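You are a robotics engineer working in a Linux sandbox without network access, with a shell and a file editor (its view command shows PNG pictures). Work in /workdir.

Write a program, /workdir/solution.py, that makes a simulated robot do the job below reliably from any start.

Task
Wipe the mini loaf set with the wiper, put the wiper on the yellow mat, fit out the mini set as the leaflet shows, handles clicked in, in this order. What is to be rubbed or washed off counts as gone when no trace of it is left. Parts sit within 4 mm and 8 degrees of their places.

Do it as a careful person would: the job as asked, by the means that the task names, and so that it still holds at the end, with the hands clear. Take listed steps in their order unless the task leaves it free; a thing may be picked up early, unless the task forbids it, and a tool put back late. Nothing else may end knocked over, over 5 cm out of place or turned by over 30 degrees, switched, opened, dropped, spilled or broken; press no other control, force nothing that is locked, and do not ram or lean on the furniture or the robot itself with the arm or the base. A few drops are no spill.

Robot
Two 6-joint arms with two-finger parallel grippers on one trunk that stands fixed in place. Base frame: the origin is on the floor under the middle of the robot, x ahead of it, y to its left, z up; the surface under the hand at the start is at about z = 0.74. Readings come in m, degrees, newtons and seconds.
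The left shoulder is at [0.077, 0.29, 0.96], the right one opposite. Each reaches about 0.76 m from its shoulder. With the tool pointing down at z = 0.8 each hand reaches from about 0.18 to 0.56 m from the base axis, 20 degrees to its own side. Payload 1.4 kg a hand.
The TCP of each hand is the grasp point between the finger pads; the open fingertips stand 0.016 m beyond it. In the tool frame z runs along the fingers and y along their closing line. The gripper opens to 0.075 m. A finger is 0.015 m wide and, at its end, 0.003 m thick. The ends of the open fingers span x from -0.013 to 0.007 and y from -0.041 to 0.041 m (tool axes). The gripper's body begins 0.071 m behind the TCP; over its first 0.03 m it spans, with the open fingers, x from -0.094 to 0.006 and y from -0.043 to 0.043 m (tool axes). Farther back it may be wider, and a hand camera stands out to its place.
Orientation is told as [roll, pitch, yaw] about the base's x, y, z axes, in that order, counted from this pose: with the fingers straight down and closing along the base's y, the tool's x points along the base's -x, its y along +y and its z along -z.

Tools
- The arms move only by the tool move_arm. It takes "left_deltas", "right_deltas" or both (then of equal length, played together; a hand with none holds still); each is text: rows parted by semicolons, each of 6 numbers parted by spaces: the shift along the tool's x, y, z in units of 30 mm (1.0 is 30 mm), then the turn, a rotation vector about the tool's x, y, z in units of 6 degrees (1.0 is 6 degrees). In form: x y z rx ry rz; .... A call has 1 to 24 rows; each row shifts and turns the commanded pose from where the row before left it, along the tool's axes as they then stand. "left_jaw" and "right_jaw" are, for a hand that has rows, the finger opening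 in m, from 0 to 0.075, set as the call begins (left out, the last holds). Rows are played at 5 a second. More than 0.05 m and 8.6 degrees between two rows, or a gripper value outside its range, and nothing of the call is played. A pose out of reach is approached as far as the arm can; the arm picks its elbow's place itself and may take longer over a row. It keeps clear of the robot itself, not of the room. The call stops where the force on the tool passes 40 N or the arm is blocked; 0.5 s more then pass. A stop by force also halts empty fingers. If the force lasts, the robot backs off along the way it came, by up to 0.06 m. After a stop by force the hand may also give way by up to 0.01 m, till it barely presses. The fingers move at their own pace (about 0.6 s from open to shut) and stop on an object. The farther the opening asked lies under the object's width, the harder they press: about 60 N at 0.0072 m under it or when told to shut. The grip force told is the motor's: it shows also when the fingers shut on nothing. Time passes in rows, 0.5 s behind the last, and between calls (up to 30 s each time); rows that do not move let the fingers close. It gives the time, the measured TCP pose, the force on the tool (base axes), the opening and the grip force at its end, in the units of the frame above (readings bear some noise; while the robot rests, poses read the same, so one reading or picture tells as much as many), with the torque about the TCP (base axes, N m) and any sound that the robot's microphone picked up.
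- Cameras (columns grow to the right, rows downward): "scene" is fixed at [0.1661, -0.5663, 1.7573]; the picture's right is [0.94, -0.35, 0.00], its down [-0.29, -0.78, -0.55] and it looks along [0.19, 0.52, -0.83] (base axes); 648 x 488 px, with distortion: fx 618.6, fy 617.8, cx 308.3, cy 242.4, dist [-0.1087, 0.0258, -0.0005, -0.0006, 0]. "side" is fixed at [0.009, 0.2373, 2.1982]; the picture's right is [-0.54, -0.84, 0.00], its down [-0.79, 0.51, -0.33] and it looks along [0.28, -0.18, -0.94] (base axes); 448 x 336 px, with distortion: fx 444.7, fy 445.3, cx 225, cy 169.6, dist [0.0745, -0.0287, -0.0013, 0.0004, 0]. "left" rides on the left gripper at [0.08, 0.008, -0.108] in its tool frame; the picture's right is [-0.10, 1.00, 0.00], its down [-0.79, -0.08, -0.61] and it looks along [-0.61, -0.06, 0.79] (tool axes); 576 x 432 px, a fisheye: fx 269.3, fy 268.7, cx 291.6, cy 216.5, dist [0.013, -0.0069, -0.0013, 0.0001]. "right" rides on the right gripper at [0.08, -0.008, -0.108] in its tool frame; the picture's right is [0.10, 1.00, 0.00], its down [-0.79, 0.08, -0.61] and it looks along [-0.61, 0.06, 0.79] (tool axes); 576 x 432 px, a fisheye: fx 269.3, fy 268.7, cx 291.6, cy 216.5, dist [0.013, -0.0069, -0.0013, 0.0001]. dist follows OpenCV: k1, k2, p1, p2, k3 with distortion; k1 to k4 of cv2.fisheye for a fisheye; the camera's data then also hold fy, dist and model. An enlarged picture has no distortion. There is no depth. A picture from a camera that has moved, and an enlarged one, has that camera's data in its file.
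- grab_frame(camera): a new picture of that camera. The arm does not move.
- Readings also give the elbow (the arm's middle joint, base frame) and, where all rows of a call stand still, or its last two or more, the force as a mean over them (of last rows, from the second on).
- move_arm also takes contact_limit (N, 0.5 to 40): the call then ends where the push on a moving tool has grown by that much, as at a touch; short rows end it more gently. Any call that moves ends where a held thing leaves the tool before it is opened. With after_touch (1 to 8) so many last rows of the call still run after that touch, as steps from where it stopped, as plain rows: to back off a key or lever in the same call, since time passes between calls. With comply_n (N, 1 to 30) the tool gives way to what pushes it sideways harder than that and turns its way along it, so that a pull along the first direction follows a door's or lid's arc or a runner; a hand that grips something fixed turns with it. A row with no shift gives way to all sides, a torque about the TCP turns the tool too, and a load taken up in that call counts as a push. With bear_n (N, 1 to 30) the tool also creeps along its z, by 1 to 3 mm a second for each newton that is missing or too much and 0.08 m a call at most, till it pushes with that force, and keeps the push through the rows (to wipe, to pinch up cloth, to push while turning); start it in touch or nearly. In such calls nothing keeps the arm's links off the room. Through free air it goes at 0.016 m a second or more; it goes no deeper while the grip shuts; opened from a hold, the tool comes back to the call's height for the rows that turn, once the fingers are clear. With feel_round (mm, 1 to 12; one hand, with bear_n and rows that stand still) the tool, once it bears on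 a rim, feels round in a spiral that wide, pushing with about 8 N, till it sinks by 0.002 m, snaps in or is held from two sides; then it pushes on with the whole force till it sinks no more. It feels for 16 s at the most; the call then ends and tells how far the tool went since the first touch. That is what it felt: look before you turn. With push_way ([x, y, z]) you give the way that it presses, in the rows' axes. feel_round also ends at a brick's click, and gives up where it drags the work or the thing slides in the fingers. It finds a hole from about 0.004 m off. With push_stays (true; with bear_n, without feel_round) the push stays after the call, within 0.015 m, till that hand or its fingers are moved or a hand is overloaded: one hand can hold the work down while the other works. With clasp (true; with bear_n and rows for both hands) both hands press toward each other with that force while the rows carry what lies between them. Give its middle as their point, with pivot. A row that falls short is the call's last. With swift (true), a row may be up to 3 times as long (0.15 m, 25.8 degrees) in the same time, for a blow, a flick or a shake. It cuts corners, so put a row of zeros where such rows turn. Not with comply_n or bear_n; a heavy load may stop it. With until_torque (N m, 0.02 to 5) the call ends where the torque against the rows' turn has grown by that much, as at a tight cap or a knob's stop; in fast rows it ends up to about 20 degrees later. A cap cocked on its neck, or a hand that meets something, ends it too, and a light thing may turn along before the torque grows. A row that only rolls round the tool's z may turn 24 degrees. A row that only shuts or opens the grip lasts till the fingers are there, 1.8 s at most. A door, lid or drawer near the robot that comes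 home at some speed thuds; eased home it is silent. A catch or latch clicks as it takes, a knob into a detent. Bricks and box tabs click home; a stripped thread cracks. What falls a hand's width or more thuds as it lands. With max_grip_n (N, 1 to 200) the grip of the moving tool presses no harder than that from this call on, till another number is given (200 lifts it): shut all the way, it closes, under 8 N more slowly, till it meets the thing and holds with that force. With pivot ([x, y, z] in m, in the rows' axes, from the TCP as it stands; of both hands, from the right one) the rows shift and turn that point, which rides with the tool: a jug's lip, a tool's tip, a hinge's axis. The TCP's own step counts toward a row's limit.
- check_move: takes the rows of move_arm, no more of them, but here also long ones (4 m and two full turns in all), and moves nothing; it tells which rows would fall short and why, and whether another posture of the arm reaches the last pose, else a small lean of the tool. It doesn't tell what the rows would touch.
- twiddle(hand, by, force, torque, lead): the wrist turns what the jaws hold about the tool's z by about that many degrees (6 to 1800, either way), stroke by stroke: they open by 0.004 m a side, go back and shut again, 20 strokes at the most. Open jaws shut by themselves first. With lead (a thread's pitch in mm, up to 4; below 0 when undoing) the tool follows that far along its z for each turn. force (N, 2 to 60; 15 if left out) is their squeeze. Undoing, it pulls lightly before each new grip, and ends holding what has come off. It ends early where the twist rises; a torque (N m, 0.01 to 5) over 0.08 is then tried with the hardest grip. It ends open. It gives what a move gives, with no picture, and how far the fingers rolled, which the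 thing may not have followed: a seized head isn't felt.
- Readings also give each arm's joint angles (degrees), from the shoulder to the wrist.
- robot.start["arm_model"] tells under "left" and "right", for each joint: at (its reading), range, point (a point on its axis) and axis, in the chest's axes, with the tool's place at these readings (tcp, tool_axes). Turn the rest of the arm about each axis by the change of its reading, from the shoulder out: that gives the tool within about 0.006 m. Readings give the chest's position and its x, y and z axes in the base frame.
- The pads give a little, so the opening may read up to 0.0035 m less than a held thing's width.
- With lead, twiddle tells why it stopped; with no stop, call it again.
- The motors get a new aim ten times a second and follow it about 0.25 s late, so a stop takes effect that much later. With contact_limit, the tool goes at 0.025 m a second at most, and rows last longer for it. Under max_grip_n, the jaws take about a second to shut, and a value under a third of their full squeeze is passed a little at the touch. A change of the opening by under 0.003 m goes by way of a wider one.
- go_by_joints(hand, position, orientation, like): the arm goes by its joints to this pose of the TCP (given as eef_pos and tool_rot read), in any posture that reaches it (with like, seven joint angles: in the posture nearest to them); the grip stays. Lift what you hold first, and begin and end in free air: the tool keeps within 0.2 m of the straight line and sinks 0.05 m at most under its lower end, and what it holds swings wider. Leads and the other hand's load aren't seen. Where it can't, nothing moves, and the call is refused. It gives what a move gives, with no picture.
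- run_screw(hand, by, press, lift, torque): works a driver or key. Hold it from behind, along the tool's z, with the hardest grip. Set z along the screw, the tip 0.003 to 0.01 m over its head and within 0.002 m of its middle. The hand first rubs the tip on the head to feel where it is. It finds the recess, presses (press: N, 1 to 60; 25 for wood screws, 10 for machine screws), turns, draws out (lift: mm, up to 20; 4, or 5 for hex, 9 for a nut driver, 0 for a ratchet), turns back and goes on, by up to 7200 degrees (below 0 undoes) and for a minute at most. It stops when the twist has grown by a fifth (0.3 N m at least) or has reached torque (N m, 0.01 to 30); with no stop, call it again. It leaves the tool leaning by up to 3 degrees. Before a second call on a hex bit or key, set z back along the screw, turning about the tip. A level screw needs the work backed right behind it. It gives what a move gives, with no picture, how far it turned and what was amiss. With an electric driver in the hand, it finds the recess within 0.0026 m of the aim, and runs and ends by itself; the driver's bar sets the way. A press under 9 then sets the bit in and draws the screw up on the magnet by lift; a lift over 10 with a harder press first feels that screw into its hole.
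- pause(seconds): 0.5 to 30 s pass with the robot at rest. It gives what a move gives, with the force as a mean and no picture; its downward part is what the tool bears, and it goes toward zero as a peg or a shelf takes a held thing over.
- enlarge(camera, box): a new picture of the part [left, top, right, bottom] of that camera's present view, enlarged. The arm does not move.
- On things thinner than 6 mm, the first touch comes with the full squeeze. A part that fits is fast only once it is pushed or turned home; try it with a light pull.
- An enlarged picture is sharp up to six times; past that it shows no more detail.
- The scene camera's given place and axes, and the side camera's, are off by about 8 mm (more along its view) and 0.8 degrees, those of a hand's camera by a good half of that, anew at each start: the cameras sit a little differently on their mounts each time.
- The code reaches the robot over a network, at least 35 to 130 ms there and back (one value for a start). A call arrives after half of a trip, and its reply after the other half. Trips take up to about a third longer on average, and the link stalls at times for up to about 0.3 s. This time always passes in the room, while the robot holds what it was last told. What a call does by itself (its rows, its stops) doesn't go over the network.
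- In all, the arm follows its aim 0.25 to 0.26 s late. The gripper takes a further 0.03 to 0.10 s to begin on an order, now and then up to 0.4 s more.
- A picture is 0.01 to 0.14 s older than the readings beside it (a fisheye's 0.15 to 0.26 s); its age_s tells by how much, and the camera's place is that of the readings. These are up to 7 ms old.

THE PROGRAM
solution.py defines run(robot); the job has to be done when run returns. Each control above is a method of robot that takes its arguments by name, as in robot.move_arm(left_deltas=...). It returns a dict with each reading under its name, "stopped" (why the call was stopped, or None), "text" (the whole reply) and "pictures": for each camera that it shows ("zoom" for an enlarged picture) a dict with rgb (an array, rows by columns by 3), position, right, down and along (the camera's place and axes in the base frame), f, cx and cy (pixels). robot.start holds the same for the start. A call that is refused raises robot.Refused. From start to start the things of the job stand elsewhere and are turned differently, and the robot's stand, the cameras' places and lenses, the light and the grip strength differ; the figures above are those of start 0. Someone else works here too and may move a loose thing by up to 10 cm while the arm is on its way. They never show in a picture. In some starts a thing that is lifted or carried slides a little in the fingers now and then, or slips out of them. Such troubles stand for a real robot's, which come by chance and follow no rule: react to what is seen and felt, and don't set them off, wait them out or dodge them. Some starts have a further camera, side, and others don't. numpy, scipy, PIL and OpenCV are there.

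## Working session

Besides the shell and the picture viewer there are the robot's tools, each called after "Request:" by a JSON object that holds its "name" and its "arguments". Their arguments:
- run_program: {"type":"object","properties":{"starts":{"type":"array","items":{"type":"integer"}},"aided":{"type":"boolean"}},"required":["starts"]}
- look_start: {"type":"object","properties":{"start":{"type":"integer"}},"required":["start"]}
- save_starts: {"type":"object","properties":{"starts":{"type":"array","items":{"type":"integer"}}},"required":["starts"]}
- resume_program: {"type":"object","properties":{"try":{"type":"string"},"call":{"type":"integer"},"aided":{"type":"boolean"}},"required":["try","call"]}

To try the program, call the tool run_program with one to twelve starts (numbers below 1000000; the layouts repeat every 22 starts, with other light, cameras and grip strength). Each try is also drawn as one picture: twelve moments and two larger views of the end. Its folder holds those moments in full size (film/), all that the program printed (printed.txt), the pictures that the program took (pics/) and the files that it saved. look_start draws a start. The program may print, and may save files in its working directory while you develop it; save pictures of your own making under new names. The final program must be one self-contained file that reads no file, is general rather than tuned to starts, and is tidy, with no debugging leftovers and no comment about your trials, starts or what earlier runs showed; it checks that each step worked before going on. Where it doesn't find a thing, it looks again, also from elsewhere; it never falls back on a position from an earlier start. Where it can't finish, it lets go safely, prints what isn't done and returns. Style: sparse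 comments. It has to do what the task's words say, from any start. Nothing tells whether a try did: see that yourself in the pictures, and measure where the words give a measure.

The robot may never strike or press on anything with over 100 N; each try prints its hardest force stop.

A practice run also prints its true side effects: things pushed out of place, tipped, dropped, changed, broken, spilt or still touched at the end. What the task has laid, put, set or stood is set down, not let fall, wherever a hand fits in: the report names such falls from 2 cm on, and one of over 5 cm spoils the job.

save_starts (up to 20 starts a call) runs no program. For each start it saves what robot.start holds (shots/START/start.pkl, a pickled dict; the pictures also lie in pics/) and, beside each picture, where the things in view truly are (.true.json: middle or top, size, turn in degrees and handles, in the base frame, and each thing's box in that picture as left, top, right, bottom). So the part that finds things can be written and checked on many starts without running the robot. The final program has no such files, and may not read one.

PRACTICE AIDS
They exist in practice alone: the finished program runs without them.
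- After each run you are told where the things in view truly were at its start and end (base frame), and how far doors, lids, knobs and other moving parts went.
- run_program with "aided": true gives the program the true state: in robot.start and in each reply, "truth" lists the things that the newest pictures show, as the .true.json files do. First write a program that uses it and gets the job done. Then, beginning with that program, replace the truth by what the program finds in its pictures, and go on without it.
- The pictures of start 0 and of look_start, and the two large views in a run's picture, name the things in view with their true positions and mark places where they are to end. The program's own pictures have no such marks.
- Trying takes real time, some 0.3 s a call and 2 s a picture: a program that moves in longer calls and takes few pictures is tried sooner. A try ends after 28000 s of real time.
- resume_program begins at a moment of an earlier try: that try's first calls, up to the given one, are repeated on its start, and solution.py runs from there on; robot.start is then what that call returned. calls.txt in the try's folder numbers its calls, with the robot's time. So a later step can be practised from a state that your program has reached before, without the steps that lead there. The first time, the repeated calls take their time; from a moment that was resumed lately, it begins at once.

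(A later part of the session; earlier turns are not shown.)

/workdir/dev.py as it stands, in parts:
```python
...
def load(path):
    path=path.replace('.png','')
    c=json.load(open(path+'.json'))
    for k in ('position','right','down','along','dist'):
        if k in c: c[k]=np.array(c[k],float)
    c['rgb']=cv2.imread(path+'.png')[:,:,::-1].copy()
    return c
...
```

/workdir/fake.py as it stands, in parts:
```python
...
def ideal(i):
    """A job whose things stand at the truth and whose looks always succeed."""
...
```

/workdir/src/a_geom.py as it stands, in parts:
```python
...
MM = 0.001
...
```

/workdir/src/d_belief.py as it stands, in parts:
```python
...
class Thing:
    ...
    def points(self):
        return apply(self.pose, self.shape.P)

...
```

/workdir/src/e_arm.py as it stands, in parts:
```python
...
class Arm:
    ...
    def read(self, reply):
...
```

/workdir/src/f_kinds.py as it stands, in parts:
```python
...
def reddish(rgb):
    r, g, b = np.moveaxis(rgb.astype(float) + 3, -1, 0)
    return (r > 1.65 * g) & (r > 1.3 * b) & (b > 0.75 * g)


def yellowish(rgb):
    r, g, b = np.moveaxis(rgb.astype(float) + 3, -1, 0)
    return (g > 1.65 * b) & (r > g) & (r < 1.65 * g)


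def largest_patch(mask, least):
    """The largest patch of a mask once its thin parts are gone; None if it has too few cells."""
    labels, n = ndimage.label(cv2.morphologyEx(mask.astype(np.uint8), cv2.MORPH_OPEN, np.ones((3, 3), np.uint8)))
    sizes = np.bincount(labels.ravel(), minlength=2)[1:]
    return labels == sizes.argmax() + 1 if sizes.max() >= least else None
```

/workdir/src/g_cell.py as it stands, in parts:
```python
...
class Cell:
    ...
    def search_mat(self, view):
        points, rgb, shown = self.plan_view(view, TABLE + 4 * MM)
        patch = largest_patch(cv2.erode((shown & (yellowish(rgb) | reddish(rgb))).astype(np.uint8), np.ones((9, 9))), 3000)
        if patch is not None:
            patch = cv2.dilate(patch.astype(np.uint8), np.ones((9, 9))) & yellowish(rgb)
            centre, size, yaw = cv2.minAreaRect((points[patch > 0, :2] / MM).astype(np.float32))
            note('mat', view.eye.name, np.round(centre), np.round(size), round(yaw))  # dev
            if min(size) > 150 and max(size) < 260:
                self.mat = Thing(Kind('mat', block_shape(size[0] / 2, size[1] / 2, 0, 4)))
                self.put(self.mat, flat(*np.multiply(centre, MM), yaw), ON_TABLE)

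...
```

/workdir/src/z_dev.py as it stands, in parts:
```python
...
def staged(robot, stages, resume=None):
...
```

View /workdir/tmp/a.png

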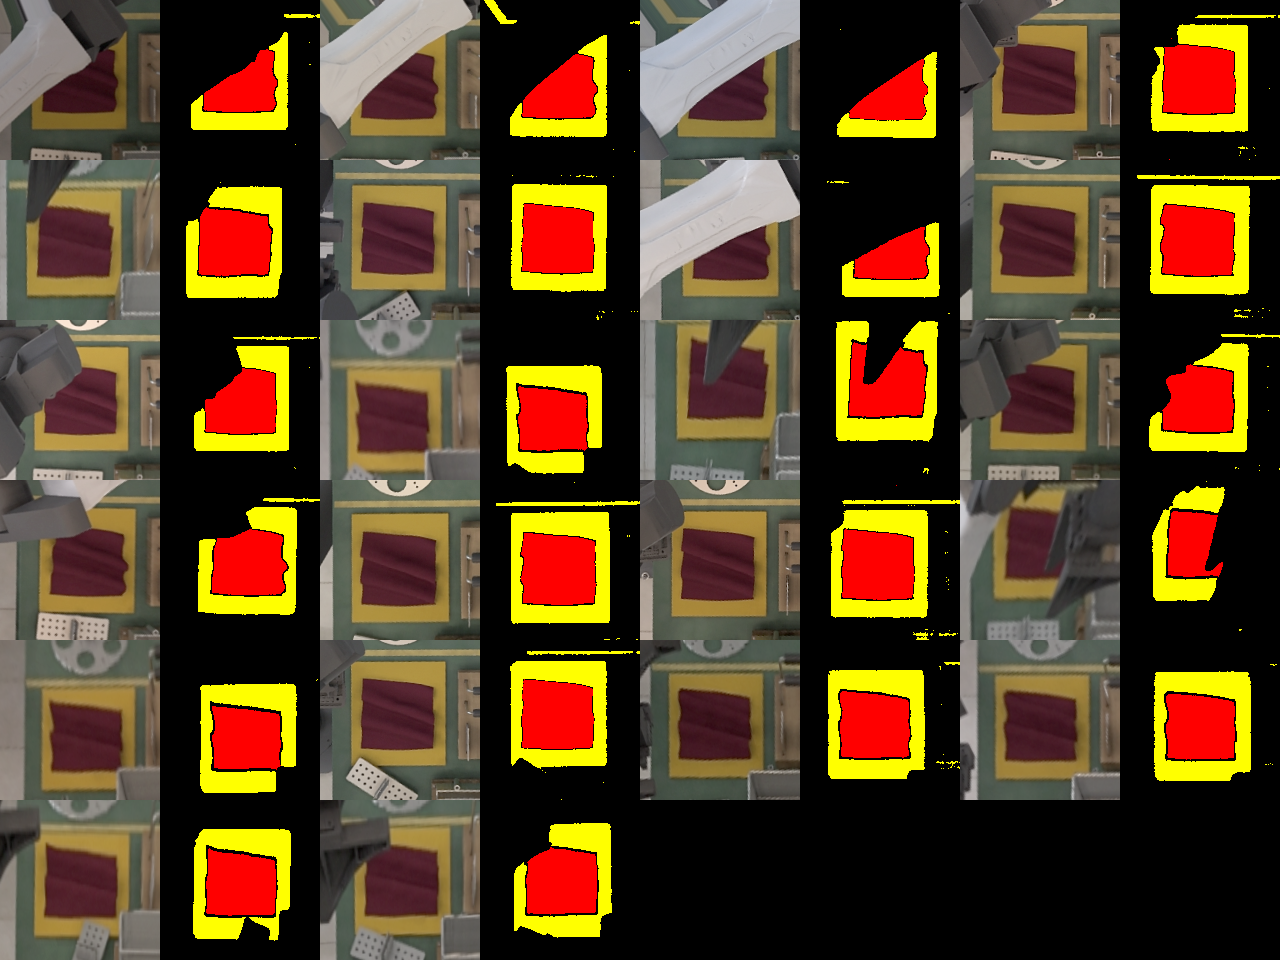

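```bash
cd /workdir && python3 - <<'EOF'
p='src/g_cell.py'; s=open(p).read()
s=s.replace("""        patch = largest_patch(cv2.erode((shown & (yellowish(rgb) | reddish(rgb))).astype(np.uint8), np.ones((9, 9))), 3000)
        if patch is not None:
            patch = cv2.dilate(patch.astype(np.uint8), np.ones((9, 9))) & yellowish(rgb)
            centre, size, yaw = cv2.minAreaRect((points[patch > 0, :2] / MM).astype(np.float32))
""","""        both = ndimage.binary_closing(shown & (yellowish(rgb) | reddish(rgb)), np.ones((5, 5)))
        patch = largest_patch(both, 5000, 9)
        if patch is not None:
            centre, size, yaw = cv2.minAreaRect((points[patch, :2] / MM).astype(np.float32))
""")
open(p,'w').write(s)
p='src/f_kinds.py'; s=open(p).read()
s=s.replace("def largest_patch(mask, least):","def largest_patch(mask, least, thin=3):").replace("ndimage.label(cv2.morphologyEx(mask.astype(np.uint8), cv2.MORPH_OPEN, np.ones((3, 3), np.uint8)))","ndimage.label(ndimage.binary_opening(mask, np.ones((thin, thin))))")
open(p,'w').write(s)
EOF
cat > w/s3.py <<'EOF'
from fake import *
os.chdir('/workdir/tmp')
job=ideal(int(sys.argv[1]))
for st in sys.argv[2:]:
    t=time.time()
    getattr(job,st)()
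    print('=====',st,time.time()-t)
EOF
./py w/s3.py 3 wipe fit_floors fit_dividers fit_lids fit_handles 2>&1 | grep -v '   wipe' | cut -c1-200 | tail -150
```

```text
248 392s divider [ 0.37 -0.71 -3.16] [0 0 0]
250 394s seated? divider [ 0.37 -0.71  0.    0.    0.    0.01]
===== fit_dividers 6.445127487182617
250 394s ROUTE lid left [0.3, inf, inf] direct from [328. 311. 740.] 75 tip [-82.3   0.   15.5] dir [ 0.   -0.28 -0.96] slant 0 0 to [ 0. 98. 50.] 0
250 394s travel right lifts [0] [ 160. -525.  980.]
252 401s travel left lifts [0] [302.44 232.65 815.88]
255 406s grip at [ 0.86 -0.07  0.28 -0.01  0.13  0.02] [0 0 0]
256 407s shut lid 0.0024 [ 0.86 -0.07  0.28 -0.01  0.13  0.02]
258 409s travel left lifts [-13, 0] [285.69 163.16 838.37]
263 416s lid -172 4 [-169.36   -3.15    8.59] [0 0 0] 0
264 417s lid -154 3.5 [-154.32    1.08    0.92] [0 0 0] 0
265 418s lid -154 -3 [-156.65    2.04   -5.89] [0 0 0] 0
265 418s lid seen [-156.65    2.04   -5.89    0.49    0.32    0.3 ]
267 418s snap lid [v267_3]
268 419s lid -130 -3 [-130.06    0.43   -3.98] [0 0 0] 0
268 419s lid seen [-130.06    0.43   -3.98    0.06    0.15    0.01]
270 420s snap lid [v270_4]
271 421s lid -90 -1 [-90.02   0.58  -2.09] [0 0 0] 0
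272 423s lid -40 0 [-40.     0.75  -1.24] [0 0 0] 0
273 425s lid 6 0 [ 5.99  0.88 -1.38] [0 0 0] 0
275 427s seated? lid [5.99 0.88 0.   0.   0.   0.02]
275 427s ROUTE lid left [0.1] direct from [545.99 158.88 790.  ] 0 tip [-82.3   0.   15.5] dir [ 0.   -0.28 -0.96] slant 0 0 to [ 0. 98. 50.] 0
275 427s travel left lifts [0] [463.69 163.26 865.88]
279 431s grip at [-2.76  2.89 -5.7  -0.78 -0.34  0.19] [0 0 0]
280 432s shut lid 0.0024 [-2.76  2.89 -5.7  -0.78 -0.34  0.19]
282 434s travel left lifts [0, 0] [285.17 161.32 845.07]
287 440s lid -172 4 [-168.49    0.4     8.74] [0 0 0] 0
288 441s lid -154 3.5 [-154.67   -0.45    0.93] [0 0 0] 0
289 441s lid -154 -3 [-156.65    1.86   -5.93] [0 0 0] 0
289 441s lid seen [-156.65    1.86   -5.93    0.47    0.32    0.23]
291 442s snap lid [v291_5]
292 443s lid -130 -3 [-130.17   -0.09   -3.99] [0 0 0] 0
292 443s lid seen [-130.17   -0.09   -3.99   -0.01    0.16   -0.11]
294 444s snap lid [v294_6]
295 445s lid -90 -1 [-90.12   0.03  -2.1 ] [0 0 0] 0
296 447s lid -40 0 [-40.09   0.17  -1.24] [0 0 0] 0
297 449s lid 6 0 [ 5.91  0.28 -1.38] [0 0 0] 0
299 451s seated? lid [ 5.91  0.28  0.    0.    0.   -0.09]
299 451s ROUTE lid left [0.1] direct from [545.91 158.28 790.  ] 0 tip [-82.3   0.   15.5] dir [ 0.   -0.28 -0.96] slant 0 0 to [ 0. 98. 50.] 0
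299 451s travel left lifts [0] [463.61 162.83 865.88]
302 454s grip at [ 0.44 -0.9   1.19  0.19  0.05 -0.07] [0 0 0]
303 455s shut lid 0.0024 [ 0.44 -0.9   1.19  0.19  0.05 -0.07]
305 457s travel left lifts [0, 0] [285.8  162.51 837.61]
310 463s lid -172 4 [-168.37    0.61    8.69] [0 0 0] 0
311 464s lid -154 3.5 [-154.72   -0.53    0.91] [0 0 0] 0
312 464s lid -154 -3 [-156.66    1.85   -5.89] [0 0 0] 0
312 464s lid seen [-156.66    1.85   -5.89    0.47    0.32    0.24]
314 465s snap lid [v314_7]
315 466s lid -130 -3 [-130.18   -0.1    -3.99] [0 0 0] 0
315 466s lid seen [-130.18   -0.1    -3.99   -0.      0.16   -0.11]
317 467s snap lid [v317_8]
318 468s lid -90 -1 [-90.13   0.02  -2.1 ] [0 0 0] 0
319 470s lid -40 0 [-40.1    0.16  -1.24] [0 0 0] 0
320 472s lid 6 0 [ 5.89  0.26 -1.38] [0 0 0] 0
322 474s seated? lid [ 5.89  0.26  0.    0.    0.   -0.1 ]
322 474s ROUTE lid left [0.1] direct from [545.89 158.26 790.  ] 0 tip [-82.3   0.   15.5] dir [ 0.   -0.28 -0.96] slant 0 0 to [ 0. 98. 50.] 0
322 474s travel left lifts [0] [463.6  162.82 865.88]
326 478s grip at [-2.66  2.93 -5.68 -0.79 -0.27  0.24] [0 0 0]
327 479s shut lid 0.0024 [-2.66  2.93 -5.68 -0.79 -0.27  0.24]
329 481s travel left lifts [0, 0] [285.16 161.42 845.02]
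334 486s lid -172 4 [-168.47    0.44    8.74] [0 0 0] 0
335 487s lid -154 3.5 [-154.68   -0.47    0.92] [0 0 0] 0
336 488s lid -154 -3 [-156.64    1.87   -5.93] [0 0 0] 0
336 488s lid seen [-156.64    1.87   -5.93    0.47    0.32    0.24]
338 489s snap lid [v338_9]
339 490s lid -130 -3 [-130.18   -0.1    -3.99] [0 0 0] 0
339 490s lid seen [-130.18   -0.1    -3.99   -0.01    0.16   -0.11]
341 490s snap lid [v341_10]
342 492s lid -90 -1 [-90.13   0.02  -2.1 ] [0 0 0] 0
343 494s lid -40 0 [-40.1    0.16  -1.24] [0 0 0] 0
344 495s lid 6 0 [ 5.9   0.27 -1.38] [0 0 0] 0
346 498s seated? lid [ 5.9   0.27  0.    0.    0.   -0.1 ]
346 498s ROUTE lid left [0.1] direct from [545.9  158.27 790.  ] 0 tip [-82.3   0.   15.5] dir [ 0.   -0.28 -0.96] slant 0 0 to [ 0. 98. 50.] 0
346 498s travel left lifts [0] [463.61 162.82 865.88]
349 501s grip at [ 0.61 -0.87  1.16  0.18  0.07 -0.08] [0 0 0]
350 502s shut lid 0.0024 [ 0.61 -0.87  1.16  0.18  0.07 -0.08]
352 504s travel left lifts [0, 0] [285.8  162.68 837.59]
357 509s lid -172 4 [-168.4     0.53    8.69] [0 0 0] 0
358 510s lid -154 3.5 [-154.69   -0.47    0.91] [0 0 0] 0
359 511s lid -154 -3 [-156.67    1.83   -5.89] [0 0 0] 0
359 511s lid seen [-156.67    1.83   -5.89    0.47    0.32    0.23]
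361 512s snap lid [v361_11]
362 513s lid -130 -3 [-130.17   -0.08   -3.99] [0 0 0] 0
362 513s lid seen [-130.17   -0.08   -3.99   -0.      0.16   -0.11]
364 513s snap lid [v364_12]
365 515s lid -90 -1 [-90.12   0.04  -2.1 ] [0 0 0] 0
366 517s lid -40 0 [-40.1    0.19  -1.24] [0 0 0] 0
367 518s lid 6 0 [ 5.9   0.29 -1.38] [0 0 0] 0
369 521s seated? lid [ 5.9   0.29  0.    0.    0.   -0.1 ]
369 521s ROUTE lid left [0.1] direct from [545.9  158.29 790.  ] 0 tip [-82.3   0.   15.5] dir [ 0.   -0.28 -0.96] slant 0 0 to [ 0. 98. 50.] 0
369 521s travel left lifts [0] [463.6  162.84 865.88]
373 525s grip at [-2.73  2.91 -5.66 -0.79 -0.28  0.24] [0 0 0]
374 525s shut lid 0.0024 [-2.73  2.91 -5.66 -0.79 -0.28  0.24]
376 528s travel left lifts [0, 0] [285.16 161.35 845.03]
381 533s lid -172 4 [-168.45    0.48    8.74] [0 0 0] 0
382 534s lid -154 3.5 [-154.69   -0.49    0.92] [0 0 0] 0
383 535s lid -154 -3 [-156.64    1.88   -5.93] [0 0 0] 0
383 535s lid seen [-156.64    1.88   -5.93    0.47    0.32    0.24]
385 536s snap lid [v385_13]
386 537s lid -130 -3 [-130.18   -0.11   -3.99] [0 0 0] 0
386 537s lid seen [-130.18   -0.11   -3.99   -0.01    0.16   -0.11]
388 537s snap lid [v388_14]
389 539s lid -90 -1 [-90.13   0.01  -2.1 ] [0 0 0] 0
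390 541s lid -40 0 [-40.1    0.15  -1.24] [0 0 0] 0
391 542s lid 6 0 [ 5.9   0.26 -1.37] [0 0 0] 0
393 545s seated? lid [ 5.9   0.26  0.    0.    0.   -0.1 ]
393 545s ROUTE lid left [0.1] direct from [545.9  158.26 790.  ] 0 tip [-82.3   0.   15.5] dir [ 0.   -0.28 -0.96] slant 0 0 to [ 0. 98. 50.] 0
393 545s travel left lifts [0] [463.61 162.81 865.88]
396 548s grip at [ 0.62 -0.86  1.15  0.18  0.06 -0.09] [0 0 0]
397 548s shut lid 0.0024 [ 0.62 -0.86  1.15  0.18  0.06 -0.09]
399 551s travel left lifts [0, 0] [285.8  162.69 837.6 ]
404 556s lid -172 4 [-168.41    0.51    8.69] [0 0 0] 0
405 557s lid -154 3.5 [-154.69   -0.46    0.91] [0 0 0] 0
406 558s lid -154 -3 [-156.67    1.82   -5.89] [0 0 0] 0
406 558s lid seen [-156.67    1.82   -5.89    0.47    0.32    0.23]
408 559s snap lid [v408_15]
409 560s lid -130 -3 [-130.17   -0.08   -3.99] [0 0 0] 0
409 560s lid seen [-130.17   -0.08   -3.99   -0.      0.16   -0.11]
411 560s snap lid [v411_16]
412 562s lid -90 -1 [-90.12   0.05  -2.1 ] [0 0 0] 0
413 564s lid -40 0 [-40.09   0.2   -1.24] [0 0 0] 0
414 565s lid 6 0 [ 5.9   0.3  -1.38] [0 0 0] 0
416 568s seated? lid [ 5.9  0.3  0.   0.   0.  -0.1]
416 568s ROUTE lid left [0.1] direct from [545.9 158.3 790. ] 0 tip [-82.3   0.   15.5] dir [ 0.   -0.28 -0.96] slant 0 0 to [ 0. 98. 50.] 0
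416 568s travel left lifts [0] [463.61 162.85 865.88]
420 571s grip at [-2.64  2.94 -5.69 -0.79 -0.28  0.23] [0 0 0]
421 572s shut lid 0.0024 [-2.64  2.94 -5.69 -0.79 -0.28  0.23]
423 574s travel left lifts [0, 0] [285.16 161.44 845.03]
428 580s lid -172 4 [-168.49    0.4     8.74] [0 0 0] 0
429 581s lid -154 3.5 [-154.67   -0.45    0.92] [0 0 0] 0
430 582s lid -154 -3 [-156.65    1.87   -5.93] [0 0 0] 0
430 582s lid seen [-156.65    1.87   -5.93    0.47    0.32    0.23]
432 582s snap lid [v432_17]
433 584s lid -130 -3 [-130.17   -0.09   -3.99] [0 0 0] 0
433 584s lid seen [-130.17   -0.09   -3.99   -0.01    0.16   -0.11]
435 584s snap lid [v435_18]
436 586s lid -90 -1 [-90.12   0.03  -2.09] [0 0 0] 0
437 587s lid -40 0 [-40.09   0.18  -1.23] [0 0 0] 0
438 589s lid 6 0 [ 5.91  0.28 -1.37] [0 0 0] 0
440 591s seated? lid [ 5.91  0.28  0.    0.    0.   -0.09]
Traceback (most recent call last):
  File "/workdir/w/s3.py", line 6, in <module>
    getattr(job,st)()
    ~~~~~~~~~~~~~~~^^
  File "/workdir/src/j_job.py", line 161, in fit_lids
    self.fit(self.lids, Place(self.set, offset(0, tin, LID_Z)[None], way), self.slide_lid)
    ~~~~~~~~^^^^^^^^^^^^^^^^^^^^^^^^^^^^^^^^^^^^^^^^^^^^^^^^^^^^^^^^^^^^^^^^^^^^^^^^^^^^^^
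  File "/workdir/src/j_job.py", line 147, in fit
    raise Stuck('a %s does not go to its place' % things[0].name)
dev.Stuck: a lid does not go to its place
```

```bash
cd /workdir && cat >> src/z_dev.py <<'EOF'


def which(robot):
    for i in range(22):
        s = pickle.load(open('/workdir/shots/%d/start.pkl' % i, 'rb'))
        if np.allclose(s['pictures']['scene']['position'], robot.start['pictures']['scene']['position'], atol=1e-4):
            return i
EOF
cat > w/r1.py <<'EOF'


def run(robot):
    if which(robot) in (3, 4):
        staged(robot, ['survey', note_truth, 'fit_floors', 'fit_dividers'])
    else:
        staged(robot, ['survey', note_truth, 'wipe'])
EOF
./mk w/r1.py
```

```text
1779 solution.py
```

Request:
{"name": "run_program", "arguments": {"starts": [3,4,11], "aided": true}}

```text
start 3: the program ran to its end; ended at 282 s after 157 calls; force stops 0; side effects: none; picture: runs/016_start3/film.png
truly, at the start (base frame, m): wiper middle [0.384, -0.216, 0.751]; mini loaf set middle [0.54, 0.06, 0.772], turned -90.0 degrees; yellow mat top [0.385, -0.218, 0.744], turned -90.0 degrees; pierced false floor middle [0.352, 0.152, 0.752], turned -85.0 degrees; tin divider middle [0.522, -0.174, 0.764], turned -90.0 degrees; mini sliding lid middle [0.328, 0.311, 0.755], turned -15.0 degrees; pierced false floor middle [0.354, 0.051, 0.752], turned -88.0 degrees; tin divider middle [0.56, -0.174, 0.764], turned -90.0 degrees; mini sliding lid middle [0.458, 0.345, 0.755], turned -174.0 degrees; pierced false floor middle [0.354, -0.04, 0.752], turned -83.0 degrees; tin divider middle [0.598, -0.174, 0.764], turned -90.0 degrees; mini sliding lid middle [0.571, 0.331, 0.755], turned 177.0 degrees; carrying handle middle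 [0.56, -0.244, 0.778], turned -90.0 degrees; carrying handle middle [0.56, -0.286, 0.778], turned -90.0 degrees; red spacer middle [0.325, -0.565, 0.752], turned 180.0 degrees; five-hole plate middle [0.385, -0.435, 0.748], turned -65.0 degrees
truly, at the end (base frame, m): wiper middle [0.384, -0.216, 0.751]; mini loaf set middle [0.541, 0.061, 0.772], turned -90.0 degrees; yellow mat top [0.385, -0.218, 0.744], turned -90.0 degrees; pierced false floor middle [0.54, -0.036, 0.76], turned -90.0 degrees; tin divider middle [0.542, 0.062, 0.775], turned -91.0 degrees; mini sliding lid middle [0.328, 0.311, 0.755], turned -15.0 degrees; pierced false floor middle [0.543, 0.061, 0.76], turned -91.0 degrees; tin divider middle [0.56, -0.174, 0.764], turned -90.0 degrees; mini sliding lid middle [0.458, 0.345, 0.755], turned -174.0 degrees; pierced false floor middle [0.541, 0.158, 0.76], turned -90.0 degrees; tin divider middle [0.598, -0.174, 0.764], turned -90.0 degrees; mini sliding lid middle [0.571, 0.331, 0.755], turned 177.0 degrees; carrying handle middle [0.56, -0.244, 0.778], turned -90.0 degrees; carrying handle middle [0.56, -0.286, 0.778], turned -90.0 degrees; leaflet middle [0.747, 0.06, 0.873], turned -90.0 degrees; red spacer middle [0.325, -0.565, 0.752], turned 180.0 degrees
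END fit_dividers

start 4: the program ran to its end; ended at 1 s after 2 calls; force stops 0; side effects: none; picture: runs/016_start4/film.png
truly, at the start (base frame, m): wiper middle [0.384, -0.266, 0.751]; mini loaf set middle [0.54, 0.01, 0.772], turned -90.0 degrees; yellow mat top [0.385, -0.268, 0.744], turned -90.0 degrees; pierced false floor middle [0.343, 0.106, 0.752], turned -95.0 degrees; tin divider middle [0.522, -0.224, 0.764], turned -90.0 degrees; mini sliding lid middle [0.342, 0.256, 0.755], turned 174.0 degrees; pierced false floor middle [0.336, 0.023, 0.752], turned -91.0 degrees; tin divider middle [0.56, -0.224, 0.764], turned -90.0 degrees; mini sliding lid middle [0.465, 0.285, 0.755], turned 174.0 degrees; pierced false floor middle [0.352, -0.066, 0.752], turned -87.0 degrees; tin divider middle [0.598, -0.224, 0.764], turned -90.0 degrees; mini sliding lid middle [0.581, 0.284, 0.755], turned -176.0 degrees; carrying handle middle [0.56, -0.294, 0.778], turned -90.0 degrees; carrying handle middle [0.56, -0.336, 0.778], turned -90.0 degrees; five-hole plate middle [0.385, -0.485, 0.748], turned -65.0 degrees; red spacer middle [0.325, -0.615, 0.752], turned 180.0 degrees
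truly, at the end (base frame, m): wiper middle [0.384, -0.266, 0.751]; mini loaf set middle [0.54, 0.01, 0.772], turned -90.0 degrees; yellow mat top [0.385, -0.268, 0.744], turned -90.0 degrees; pierced false floor middle [0.343, 0.106, 0.752], turned -95.0 degrees; tin divider middle [0.522, -0.224, 0.764], turned -90.0 degrees; mini sliding lid middle [0.342, 0.256, 0.755], turned 174.0 degrees; pierced false floor middle [0.336, 0.023, 0.752], turned -91.0 degrees; tin divider middle [0.56, -0.224, 0.764], turned -90.0 degrees; mini sliding lid middle [0.465, 0.285, 0.755], turned 174.0 degrees; pierced false floor middle [0.352, -0.066, 0.752], turned -87.0 degrees; tin divider middle [0.598, -0.224, 0.764], turned -90.0 degrees; mini sliding lid middle [0.581, 0.284, 0.755], turned -176.0 degrees; carrying handle middle [0.56, -0.294, 0.778], turned -90.0 degrees; carrying handle middle [0.56, -0.336, 0.778], turned -90.0 degrees; five-hole plate middle [0.385, -0.485, 0.748], turned -65.0 degrees; red spacer middle [0.325, -0.615, 0.752], turned 180.0 degrees
END survey

start 11: the program ran to its end; ended at 5 s after 4 calls; force stops 0; side effects: none; picture: runs/016_start11/film.png
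truly, at the start (base frame, m): wiper middle [0.384, -0.116, 0.751]; mini loaf set middle [0.54, 0.16, 0.772], turned -90.0 degrees; yellow mat top [0.385, -0.118, 0.744], turned -90.0 degrees; pierced false floor middle [0.367, 0.255, 0.752], turned -92.0 degrees; tin divider middle [0.522, -0.074, 0.764], turned -90.0 degrees; mini sliding lid middle [0.316, 0.433, 0.755], turned 178.0 degrees; pierced false floor middle [0.329, 0.161, 0.752], turned 98.0 degrees; tin divider middle [0.56, -0.074, 0.764], turned -90.0 degrees; mini sliding lid middle [0.462, 0.421, 0.755], turned 178.0 degrees; pierced false floor middle [0.357, 0.044, 0.752], turned -90.0 degrees; tin divider middle [0.598, -0.074, 0.764], turned -90.0 degrees; mini sliding lid middle [0.578, 0.446, 0.755], turned 178.0 degrees; carrying handle middle [0.56, -0.144, 0.778], turned -90.0 degrees; carrying handle middle [0.56, -0.186, 0.778], turned -90.0 degrees; red spacer middle [0.325, -0.465, 0.752], turned -180.0 degrees; short silver post middle [0.37, -0.525, 0.771], turned -180.0 degrees
truly, at the end (base frame, m): wiper middle [0.384, -0.116, 0.751]; mini loaf set middle [0.54, 0.16, 0.772], turned -90.0 degrees; yellow mat top [0.385, -0.118, 0.744], turned -90.0 degrees; pierced false floor middle [0.367, 0.255, 0.752], turned -92.0 degrees; tin divider middle [0.522, -0.074, 0.764], turned -90.0 degrees; mini sliding lid middle [0.316, 0.433, 0.755], turned 178.0 degrees; pierced false floor middle [0.329, 0.161, 0.752], turned 98.0 degrees; tin divider middle [0.56, -0.074, 0.764], turned -90.0 degrees; mini sliding lid middle [0.462, 0.421, 0.755], turned 178.0 degrees; pierced false floor middle [0.357, 0.044, 0.752], turned -90.0 degrees; tin divider middle [0.598, -0.074, 0.764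], turned -90.0 degrees; mini sliding lid middle [0.578, 0.446, 0.755], turned 178.0 degrees; carrying handle middle [0.56, -0.144, 0.778], turned -90.0 degrees; carrying handle middle [0.56, -0.186, 0.778], turned -90.0 degrees; red spacer middle [0.325, -0.465, 0.752], turned -180.0 degrees; short silver post middle [0.37, -0.525, 0.771], turned -180.0 degrees
END survey
```

```bash
cd /workdir; cat runs/016_start4/log.txt | cut -c1-220; cat runs/016_start11/log.txt | cut -c1-220; cat runs/016_start3/log.txt | cut -c1-200
```

```text
0 0s travel left lifts [0] [160. 525. 980.]
Traceback (most recent call last):
  File "solution.py", line 1757, in staged
    (getattr(job, stage) if isinstance(stage, str) else lambda: stage(job))()
    ~~~~~~~~~~~~~~~~~~~~~~~~~~~~~~~~~~~~~~~~~~~~~~~~~~~~~~~~~~~~~~~~~~~~~~~^^
  File "solution.py", line 1477, in survey
    self.park(*self.arms)
    ~~~~~~~~~^^^^^^^^^^^^
  File "solution.py", line 1179, in park
    self.travel(arm, self.parking[arm.side])
    ~~~~~~~~~~~^^^^^^^^^^^^^^^^^^^^^^^^^^^^^
  File "solution.py", line 1168, in travel
    if arm.play(path, jaw=jaw):
       ~~~~~~~~^^^^^^^^^^^^^^^
  File "solution.py", line 785, in play
    whole = self.send(commands[1:], **options)
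  File "solution.py", line 767, in send
    reply = self.robot.move_arm(**{self.name + '_deltas': ';'.join(rows)}, **options)
  File "solution.py", line 1664, in call
    r = getattr(self.inner, name)(**kw)
Refused: 0.0751 is not a number from 0 to 0.075
2 1s FAILED survey Refused('0.0751 is not a number from 0 to 0.075')
2 1s CHECKPOINT failed
0 0s travel left lifts [0] [160. 525. 980.]
2 4s travel right lifts [0] [ 160. -525.  980.]
Traceback (most recent call last):
  File "solution.py", line 1757, in staged
    (getattr(job, stage) if isinstance(stage, str) else lambda: stage(job))()
    ~~~~~~~~~~~~~~~~~~~~~~~~~~~~~~~~~~~~~~~~~~~~~~~~~~~~~~~~~~~~~~~~~~~~~~~^^
  File "solution.py", line 1477, in survey
    self.park(*self.arms)
    ~~~~~~~~~^^^^^^^^^^^^
  File "solution.py", line 1179, in park
    self.travel(arm, self.parking[arm.side])
    ~~~~~~~~~~~^^^^^^^^^^^^^^^^^^^^^^^^^^^^^
  File "solution.py", line 1168, in travel
    if arm.play(path, jaw=jaw):
       ~~~~~~~~^^^^^^^^^^^^^^^
  File "solution.py", line 785, in play
    whole = self.send(commands[1:], **options)
  File "solution.py", line 767, in send
    reply = self.robot.move_arm(**{self.name + '_deltas': ';'.join(rows)}, **options)
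  File "solution.py", line 1664, in call
    r = getattr(self.inner, name)(**kw)
Refused: 0.0751 is not a number from 0 to 0.075
4 5s FAILED survey Refused('0.0751 is not a number from 0 to 0.075')
4 5s CHECKPOINT failed
0 0s travel left lifts [0] [160. 525. 980.]
2 5s travel right lifts [0] [ 160. -525.  980.]
6 10s search scene loaf set 0.72 [539.37  55.37] -0
6 10s see scene z loaf set s 0.73 t 0.73 n 733 off 0.7 [-0.6 -3.   5.4 -0.1 -0.1 -0. ] [v006_1]
7 10s search scene false floor 0.91 [352.37 -41.28] 7
7 10s see scene z false floor s 0.91 t 0.91 n 250 off 1.1 [ 0.   0.2 -2.8  0.1 -0.  -0.1] [v007_2]
8 10s search scene false floor 0.91 [351.58 -43.42] 7
8 10s see scene z false floor s 0.91 t 0.91 n 248 off 0.5 [ 0.  -0.1 -0.3 -0.   0.1 -0. ] [v008_3]
9 10s search scene false floor 0.98 [351.87 -43.54] 7
9 10s see scene z false floor s 0.91 t 0.91 n 250 off 0.3 [-0.  -0.  -0.1 -0.   0.  -0. ] [v009_4]
10 10s search scene rack 0.72 [ 557.11 -179.33] -0
10 10s see scene z rack s 0.71 t 0.71 n 510 off 2.2 [-0.   0.2  0.7 -0.4 -0.   0. ] [v010_5]
11 10s search scene lid 0.84 [456.12 344.22] -84
11 10s see scene z lid s 0.83 t 0.87 n 166 off 1.7 [ 0.9 -0.1  0.4 -0.   0.3 -0. ] [v011_6]
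12 10s search scene lid 0.41 [456.26 341.98] 96
13 10s search scene lid 0.69 [325.37 310.62] 75
13 10s see scene z lid s 0.81 t 0.46 n 163 off 2.2 [-1.6 -0.6  0.1 -0.  -0.3  0. ] [v013_7]
14 10s search scene lid 0.86 [569.63 329.83] -93
14 10s see scene z lid s 0.84 t 0.94 n 160 off 0.7 [ 1.7 -0.2 -0.2 -0.   0.1 -0. ] [v014_8]
14 10s mat scene [ 382. -222.] [212. 192.] 90
14 10s travel left lifts [0] [400.   148.39 920.  ]
17 49s fingers left score 0.83 off 2.1 [-1.98 -4.32 -3.51  0.11 -0.12 -0.05]
17 49s see left w loaf set s 0.65 t 0.65 n 606 off 1.6 [-8.4  3.1 -6.9  0.8  1.9 -2.3] [v017_9]
17 49s see left w false floor s 0.88 t 0.88 n 249 off 0.9 [ 0.3  0.8 -0.5 -0.1 -0.1 -0.2] [v017_10]
17 49s see left w false floor s 0.88 t 0.88 n 249 off 0.3 [ 0.1  0.2 -0.  -0.1 -0.  -0. ] [v017_11]
17 49s see left w false floor s 0.88 t 0.88 n 250 off 0.2 [ 0.   0.1  0.  -0.1 -0.  -0. ] [v017_12]
17 49s travel left lifts [0] [480.    68.39 880.  ]
20 56s fingers left score 0.78 off 1.0 [-0.22 -0.01 -0.16  0.08 -0.15 -0.06]
20 56s see left w loaf set s 0.53 t 0.53 n 431 off 1.6 [ 2.1  0.2  3.1  0.1 -0.2  0. ] [v020_13]
20 56s see left w false floor s 0.88 t 0.88 n 239 off 1.1 [ 0.8  0.1 -0.  -0.1 -0.   0. ] [v020_14]
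20 56s see left w false floor s 0.89 t 0.89 n 239 off 0.7 [ 0.4  0.2  0.1 -0.1  0.   0. ] [v020_15]
20 56s see left w false floor s 0.89 t 0.89 n 239 off 0.6 [ 0.3  0.2  0.1 -0.1  0.   0. ] [v020_16]
20 56s travel left lifts [0] [160. 525. 980.]
21 63s travel right lifts [0] [400. -92. 920.]
24 69s fingers right score 0.76 off 2.7 [  4.23  -0.45 -12.32   0.15  -0.24   0.22]
24 69s see right w loaf set s 0.57 t 0.57 n 595 off 1.3 [-4.3 18.7 11.4  2.6 -0.5  1.2] [v024_17]
24 69s see right w false floor s 0.69 t 0.69 n 242 off 1.0 [ 0.5 -0.  -1.3  0.2 -0.4 -0. ] [v024_18]
24 69s see right w false floor s 0.69 t 0.69 n 242 off 0.6 [ 0.   0.  -0.2  0.1 -0.2 -0.1] [v024_19]
24 69s see right w false floor s 0.69 t 0.69 n 242 off 0.6 [ 0.  -0.  -0.1  0.1 -0.2 -0.1] [v024_20]
24 69s travel right lifts [0] [480. -12. 880.]
27 75s fingers right score 0.83 off 1.4 [-0.51  0.    0.43  0.02 -0.06  0.1 ]
27 75s see right w loaf set s 0.55 t 0.55 n 509 off 2.0 [ 2.   1.6  0.8 -0.2 -0.4  0.1] [v027_21]
27 75s see right w false floor s 0.88 t 0.88 n 52 off 2.4 [ 1.3  0.  -2.   0.1 -0.2  0.2] [v027_22]
27 75s see right w false floor s 0.68 t 0.68 n 218 off 1.3 [0.3 0.  0.6 0.1 0.3 0.1] [v027_23]
27 75s see right w false floor s 0.68 t 0.68 n 218 off 1.0 [0.3 0.1 0.2 0.1 0.2 0.1] [v027_24]
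27 75s CHECKPOINT survey
27 75s truth loaf set [-0.93 -3.81] -0.3
27 75s truth false floor [-0.74 -2.36] -0.1
27 75s truth false floor [-0.74 -2.38] -0.1
27 75s truth false floor [-0.74 -2.38] -0.1
27 75s truth lid [ 0.31 -3.07] -0.1
27 75s truth lid [-0.39 -2.14] 0.2
27 75s truth lid [ 0.56 -3.21] -0.4
27 75s truth mat [-3. -4.] -90.0
27 75s truth divider [-1.92 -4.11] -0.2
27 75s truth divider [-1.92 -4.23] -0.2
27 75s truth divider [-1.92 -4.35] -0.2
27 75s truth handle [-2.14 -4.23] -0.2
27 75s truth handle [-2.28 -4.23] -0.2
27 75s CHECKPOINT <function note_truth at 0x7f4bc13f13a0>
27 75s ROUTE false floor left [0.7, 0.6, 0.6] direct from [353.26 -42.38 740.01] 7 tip [ 0.  0. 13.] dir [ 0.   -0.45 -0.89] slant 0 0 to [ 0.  98.   7.5] 0
27 75s travel right lifts [0] [ 160. -525.  980.]
29 83s travel left lifts [0] [352.4  -35.17 812.27]
33 90s see left w loaf set s 0.57 t 0.57 n 232 off 2.7 [-0.  -4.8  0.1 -0.4 -0.1 -0. ] [v033_25]
33 90s see left w false floor s 0.79 t 0.79 n 246 off 1.6 [-1.5  1.7  1.3 -0.   0.1  0.1] [v033_26]
34 90s see left z false floor s 0.77 t 0.77 n 246 off 1.2 [ 0.1 -0.   0.5  0.1  0.1 -0. ] [v034_27]
36 95s grip at [ 0.53 -1.55  0.02  0.19  0.24 -0.11] [ 0.9 -0.3  1. ]
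37 96s shut false floor 0.008 [ 0.17 -1.23  0.3   0.15  0.14 -0.  ]
39 98s travel left lifts [-21, -6, 0] [538.78 161.61 836.53]
42 102s see left w loaf set s 0.60 t 0.60 n 382 off 1.5 [ 0.9 -1.5 -0.3 -0.   0.1 -0.1] [v042_28]
42 102s see left w false floor s 0.81 t 0.81 n 225 off 0.2 [ 0.   0.1  0.3 -0.2  0.2 -0.1] [v042_29]
43 102s see left z false floor s 0.79 t 0.79 n 224 off 0.6 [ 0.1  0.   0.1  0.2 -0.  -0. ] [v043_30]
44 106s floor [ 0.06  1.9  24.13] [ 1.8 -0.3  0.6]
45 107s floor [-0.91 -0.31  8.55] [-0.8 -0.4  0.9]
46 108s floor [-0.35 -0.8   0.76] [-3.3  0.4  1.2]
50 112s see left w loaf set s 0.55 t 0.55 n 433 off 0.7 [ 0.2  0.2  0.  -0.1  0.1 -0.1] [v050_31]
50 112s see left w false floor s 0.70 t 0.70 n 80 off 1.3 [ 1.1  0.6  0.9 -0.9  0.  -0.1] [v050_32]
51 112s see left z false floor s 0.88 t 0.88 n 80 off 1.7 [ 0.2 -0.4 -0.1 -1.3 -0.1  0.2] [v051_33]
51 112s seated? false floor [ 0.15 -0.57  0.54 -2.06 -0.08  0.06]
51 112s ROUTE false floor left [2.0, 1.9] direct from [352.96 -42.19 740.  ] 7 tip [ 0.  0. 13.] dir [ 0.   -0.54 -0.84] slant 0 0 to [0.  0.  7.5] 0
51 112s travel left lifts [-20, 0] [351.92 -33.54 811.42]
54 118s see left w loaf set s 0.56 t 0.56 n 222 off 1.7 [-0.2 -1.5 -0.8 -0.  -0.1 -0. ] [v054_34]
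54 118s NOSEE left w false floor s 0.03 t 0.03 n 248 off 0.7 [-0.5  2.8 -0.1  0.  -0.   0.3] [v054_35]
55 118s NOSEE left z false floor s 0.02 t 0.02 n 249 off 0.5 [ 0.6  0.4  0.  -0.   0.   1. ] [v055_36]
57 118s search left false floor 0.81 [351.88  49.67] 2
57 118s see left z false floor s 0.77 t 0.77 n 149 off 2.0 [-0.   0.   0.9 -0.3  0.  -0. ] [v057_37]
57 118s ROUTE false floor left [1.6, 1.6] direct from [352.93 -42.01 739.84] 7 tip [ 0.  0. 13.] dir [ 0.   -0.54 -0.84] slant 0 0 to [0.  0.  7.5] 0
57 118s travel left lifts [0] [351.89 -33.36 811.26]
60 129s see left w loaf set s 0.58 t 0.58 n 227 off 1.5 [ 0.2 -0.7 -0.8  0.  -0.1  0.1] [v060_38]
60 129s NOSEE left w false floor s 0.03 t 0.03 n 250 off 1.0 [ 3.7  1.1 -0.   0.  -0.  -0.5] [v060_39]
61 129s NOSEE left z false floor s 0.02 t 0.02 n 249 off 0.8 [-3.  -1.1 -0.   0.   0.   0.5] [v061_40]
63 129s search left false floor 0.81 [351.76  50.27] 2
63 129s see left z false floor s 0.80 t 0.80 n 104 off 1.1 [ 0.   0.2  0.3 -0.2  0.1  0. ] [v063_41]
63 129s ROUTE false floor left [1.9, 1.8] direct from [351.94  50.11 740.25] 2 tip [ 0.  0. 13.] dir [ 0.   -0.54 -0.84] slant 0 0 to [0.  0.  7.5] 0
63 129s travel left lifts [0] [351.68  58.86 811.65]
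66 140s see left w loaf set s 0.59 t 0.59 n 376 off 1.3 [-0.6 -0.7  0.3 -0.  -0.2 -0.1] [v066_42]
66 140s see left w false floor s 0.81 t 0.81 n 241 off 0.7 [-0.3 -0.2  0.3  0.1  0.   0. ] [v066_43]
67 140s see left z false floor s 0.75 t 0.75 n 241 off 1.2 [ 0.1 -0.2  0.2  0.2  0.  -0. ] [v067_44]
69 145s grip at [ 0.47 -1.24 -0.78  0.2   0.03 -0.19] [0.1 0.1 0.8]
70 146s shut false floor 0.0082 [ 0.23 -0.45 -0.53 -0.02 -0.08 -0.08]
72 148s travel left lifts [-19, -5, 0] [538.77  65.42 836.21]
75 152s see left w loaf set s 0.50 t 0.50 n 273 off 1.9 [-0.2 -1.2  0.2  0.2 -0.1  0.1] [v075_45]
75 152s see left w false floor s 0.89 t 0.89 n 224 off 0.4 [ 0.  -0.3  0.6  0.2  0.1 -0.1] [v075_46]
76 152s see left z false floor s 0.89 t 0.89 n 225 off 0.4 [ 0.1 -0.1  0.1 -0.  -0.1  0. ] [v076_47]
77 156s floor [-0.89  0.09 25.72] [-2.6  1.5  0.2]
78 157s floor [-0.01 -0.02  8.08] [-0.3  0.2  0.3]
79 158s floor [ 0.37 -0.43  0.72] [ 0.8 -0.4  1.2]
83 162s see left w loaf set s 0.53 t 0.53 n 354 off 1.5 [-0.8 -0.5 -0.1  0.2  0.   0.1] [v083_48]
83 162s NOSEE left w false floor s 0.54 t 0.54 n 8 off 1.5 [ 1.2 -0.1  1.3 -0.2  0.5  0.7] [v083_49]
84 162s NOSEE left z false floor s 0.83 t 0.83 n 8 off 1.2 [ 1.   0.1  0.7 -0.2  0.9  0.2] [v084_50]
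85 162s see left w loaf set s 0.52 t 0.52 n 355 off 1.1 [-0.5 -0.2 -0.2  0.2 -0.   0.1] [v085_51]
85 162s NOSEE left w false floor s 0.64 t 0.64 n 8 off 0.9 [ 1.9 -0.  -4.   1.6  0.5 -0.4] [v085_52]
86 162s NOSEE left z false floor s 0.55 t 0.55 n 15 off 2.1 [ 6.4 -0.3  8.5 -2.3 -0.7 -1.4] [v086_53]
86 162s seated? not seen false floor
86 162s ROUTE false floor right [1.3] direct from [352.11  50.33 740.09] 2 tip [ 0.  0. 16.] dir [ 0.    0.54 -0.84] slant 0 0 to [  0.  -98.    7.5] 0
86 162s travel left lifts [-6, 0] [160. 525. 980.]
88 174s travel right lifts [0] [352.38  41.65 814.52]
92 182s see right w loaf set s 0.54 t 0.54 n 367 off 1.8 [-0.5  1.7  1.4 -0.1 -0.1 -0.2] [v092_54]
92 182s NOSEE right w false floor s 0.02 t 0.02 n 249 off 1.1 [-3.5  3.1  0.1 -0.  -0.  -0. ] [v092_55]
93 182s NOSEE right z false floor s 0.01 t 0.01 n 249 off 0.8 [-1.9  2.   0.   0.   0.  -0.8] [v093_56]
95 182s search right false floor 0.88 [350.12 149.09] 5
95 182s see right z false floor s 0.88 t 0.88 n 214 off 1.3 [ 0.  -0.   0.8  0.2  0.1 -0. ] [v095_57]
95 182s ROUTE false floor right [1.2] direct from [350.27 148.96 740.07] 5 tip [ 0.  0. 16.] dir [ 0.    0.54 -0.84] slant 0 0 to [  0.  -98.    7.5] 0
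95 182s travel right lifts [0] [350.96 140.25 814.49]
98 192s see right w loaf set s 0.54 t 0.54 n 137 off 1.2 [-0.6 -0.  -0.2  0.2 -0.1  0.1] [v098_58]
98 192s see right w false floor s 0.73 t 0.73 n 250 off 0.6 [0.1 0.5 0.3 0.  0.1 0.1] [v098_59]
99 192s see right z false floor s 0.74 t 0.74 n 250 off 0.6 [-0.1  0.1  0.1 -0.   0.1 -0. ] [v099_60]
101 196s grip at [ 0.39  1.33  0.3  -0.21  0.23  0.  ] [-3.3 -3.5  0.7]
102 197s shut false floor 0.0076 [ 0.09  1.2   0.42 -0.21  0.03 -0.12]
104 199s travel right lifts [-22, -3, 0] [537.89 -50.48 838.46]
107 203s see right w loaf set s 0.58 t 0.58 n 397 off 1.4 [ 0.8  0.  -0.5  0.1  0.   0.2] [v107_61]
107 203s see right w false floor s 0.86 t 0.86 n 225 off 0.4 [-0.1  0.5  0.   0.1  0.3  0.5] [v107_62]
108 203s see right z false floor s 0.88 t 0.88 n 225 off 0.4 [-0.1  0.1  0.   0.  -0.  -0.1] [v108_63]
109 207s floor [-0.01 -0.73 24.13] [4.2 0.9 0.3]
110 208s floor [ 0.38 -1.16  7.19] [-3.3 -1.4  0.1]
111 209s floor [0.07 0.33 0.77] [ 0.4 -0.4  2.2]
115 213s see right w loaf set s 0.53 t 0.53 n 458 off 1.1 [0.2 0.  0.4 0.1 0.1 0.2] [v115_64]
115 213s NOSEE right w false floor s 0.80 t 0.80 n 18 off 2.4 [ 2.5 -0.4 -2.3 -0.4  0.1  0. ] [v115_65]
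116 213s see right z false floor s 0.91 t 0.91 n 37 off 1.8 [ 1.6 -0.2  1.7  0.2  0.1  0.1] [v116_66]
116 213s seated? false floor [0.52 0.14 1.39 0.22 0.14 0.11]
116 213s CHECKPOINT fit_floors
116 213s ROUTE divider right [11.5, 11.7, 15.7] stand from [ 519.4  -178.22  744.02] 0 tip [ 0.  0. 26.] dir [ 0.    0.66 -0.75] slant 0 3 to [ 0.   0.  13.5] 0
116 213s travel right lifts [-13, 0] [ 519.36 -188.62  827.13]
119 218s see right w loaf set s 0.53 t 0.53 n 354 off 1.3 [-0.7 -0.4 -1.3 -0.2  0.1  0.1] [v119_67]
119 218s see right w rack s 0.92 t 0.92 n 40 off 1.1 [-0.4 -0.1 -0.5  0.  -0.2 -0.2] [v119_68]
119 218s see right w divider s 0.58 t 0.58 n 56 off 1.0 [-0.8 -0.4  0.4 -0.   1.  -0.1] [v119_69]
120 218s see right z divider s 0.83 t 0.83 n 56 off 2.5 [ 0.6 -0.9  0.3  0.1 -1.2 -0. ] [v120_70]
122 223s grip at [ 0.58 -0.36 -0.77  0.09 -0.05  0.15] [1.8 0.4 0.2]
123 224s shut divider 0.0013 [ 0.68 -0.3  -0.71  0.2  -0.04  0.27]
125 226s travel right lifts [-21, 0] [536.96  44.73 844.54]
128 230s see right w loaf set s 0.56 t 0.56 n 386 off 2.0 [ 1.  -0.4  0.3 -0.4 -0.   0. ] [v128_71]
128 230s NOSEE right w divider s 0.39 t 0.39 n 43 off 1.5 [-0.2  0.3 -0.1 -3.  -0.  -0.6] [v128_72]
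129 230s see right z divider s 0.76 t 0.76 n 43 off 2.2 [-2.  -1.4 -0.1  1.  -0.3  3.8] [v129_73]
130 233s divider 32 [-1.63 -0.84 30.81] [-1.6 -0.2 -0.7]
131 234s divider 25 [ 0.99  0.93 25.64] [ 0.2 -0.1 -0.1]
132 235s divider 20 [ 0.4   0.5  20.57] [1.1 0.6 0.2]
133 236s divider 12 [ 0.31  0.98 14.29] [ 2.1  1.2 -0.3]
134 237s divider [ 0.1   3.58 11.  ] [-1.1 -2.1  5.2]
138 241s see right w loaf set s 0.54 t 0.54 n 384 off 3.4 [-0.1  2.1  0.4 -0.4  0.   0. ] [v138_74]
138 241s see right w divider s 0.66 t 0.66 n 37 off 1.1 [-0.7  0.   0.2 -0.1 -0.1  1.4] [v138_75]
139 241s see right z divider s 0.68 t 0.68 n 36 off 5.9 [ 0.7  0.3  0.9  0.5  1.1 -1.4] [v139_76]
139 241s seated? divider [2.37 4.54 0.96 0.41 0.88 0.54]
139 241s ROUTE divider left [1.9] direct from [541.19  60.84 754.4 ] 0 tip [ 0.  0. 26.] dir [ 0.   -0.66 -0.75] slant 0 0 to [ 0.  98.  13.5] 0
139 241s travel right lifts [0] [ 160. -525.  980.]
141 251s travel left lifts [0] [541.7   71.07 837.55]
145 258s see left w loaf set s 0.52 t 0.52 n 394 off 2.8 [ 1.3 -0.3 -1.3 -0.1 -0.1 -0.3] [v145_77]
145 258s NOSEE left w divider s 0.45 t 0.45 n 42 off 3.7 [-0.5 -1.6  1.9 -0.9 -1.2 -0.6] [v145_78]
146 258s NOSEE left z divider s 0.73 t 0.73 n 44 off 7.1 [-0.5 -1.2  0.5 -3.  -1.3 -1.3] [v146_79]
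147 258s travel left lifts [0] [160. 525. 980.]
153 269s search side divider 0.30 [613.51 434.76] -90
153 269s travel left lifts [0] [508. 120. 900.]
156 279s see left w loaf set s 0.59 t 0.59 n 662 off 3.5 [ 2.3  1.9  0.3  0.2 -0.1 -0.1] [v156_80]
156 279s travel left lifts [0] [160. 525. 980.]
Traceback (most recent call last):
  File "solution.py", line 1591, in fit
    if not self.pick(route):
           ~~~~~~~~~^^^^^^^
  File "solution.py", line 1265, in pick
    raise Astray(thing)
<run_path>.Astray: <<run_path>.Thing object at 0x7f4bc1dd7020>

During handling of the above exception, another exception occurred:

Traceback (most recent call last):
  File "solution.py", line 1757, in staged
    (getattr(job, stage) if isinstance(stage, str) else lambda: stage(job))()
    ~~~~~~~~~~~~~~~~~~~~~~~~~~~~~~~~~~~~~~~~~~~~~~~~~~~~~~~~~~~~~~~~~~~~~~~^^
  File "solution.py", line 1613, in fit_dividers
    self.fit(self.dividers, slot, self.seat_divider, slots[i + 1:])
    ~~~~~~~~^^^^^^^^^^^^^^^^^^^^^^^^^^^^^^^^^^^^^^^^^^^^^^^^^^^^^^^
  File "solution.py", line 1602, in fit
    if not self.find([astray.thing], near):
           ~~~~~~~~~^^^^^^^^^^^^^^^^^^^^^^
  File "solution.py", line 1208, in find
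    for view, area in self.lookouts(near):
                      ~~~~~~~~~~~~~^^^^^^
  File "solution.py", line 1201, in lookouts
    self.travel(arm, tool([0.16 + 0.6 * x, y, 0.9], -20 * arm.side * (abs(y) < 0.2), 50 * x - 19), 0.075)
    ~~~~~~~~~~~^^^^^^^^^^^^^^^^^^^^^^^^^^^^^^^^^^^^^^^^^^^^^^^^^^^^^^^^^^^^^^^^^^^^^^^^^^^^^^^^^^^^^^^^^^
  File "solution.py", line 1142, in travel
    self.park(other)
    ~~~~~~~~~^^^^^^^
  File "solution.py", line 1179, in park
    self.travel(arm, self.parking[arm.side])
    ~~~~~~~~~~~^^^^^^^^^^^^^^^^^^^^^^^^^^^^^
  File "solution.py", line 1168, in travel
    if arm.play(path, jaw=jaw):
       ~~~~~~~~^^^^^^^^^^^^^^^
  File "solution.py", line 785, in play
    whole = self.send(commands[1:], **options)
  File "solution.py", line 767, in send
    reply = self.robot.move_arm(**{self.name + '_deltas': ';'.join(rows)}, **options)
  File "solution.py", line 1664, in call
    r = getattr(self.inner, name)(**kw)
Refused: 0.0751 is not a number from 0 to 0.075
157 279s FAILED fit_dividers Refused('0.0751 is not a number from 0 to 0.075')
157 279s CHECKPOINT failed
```

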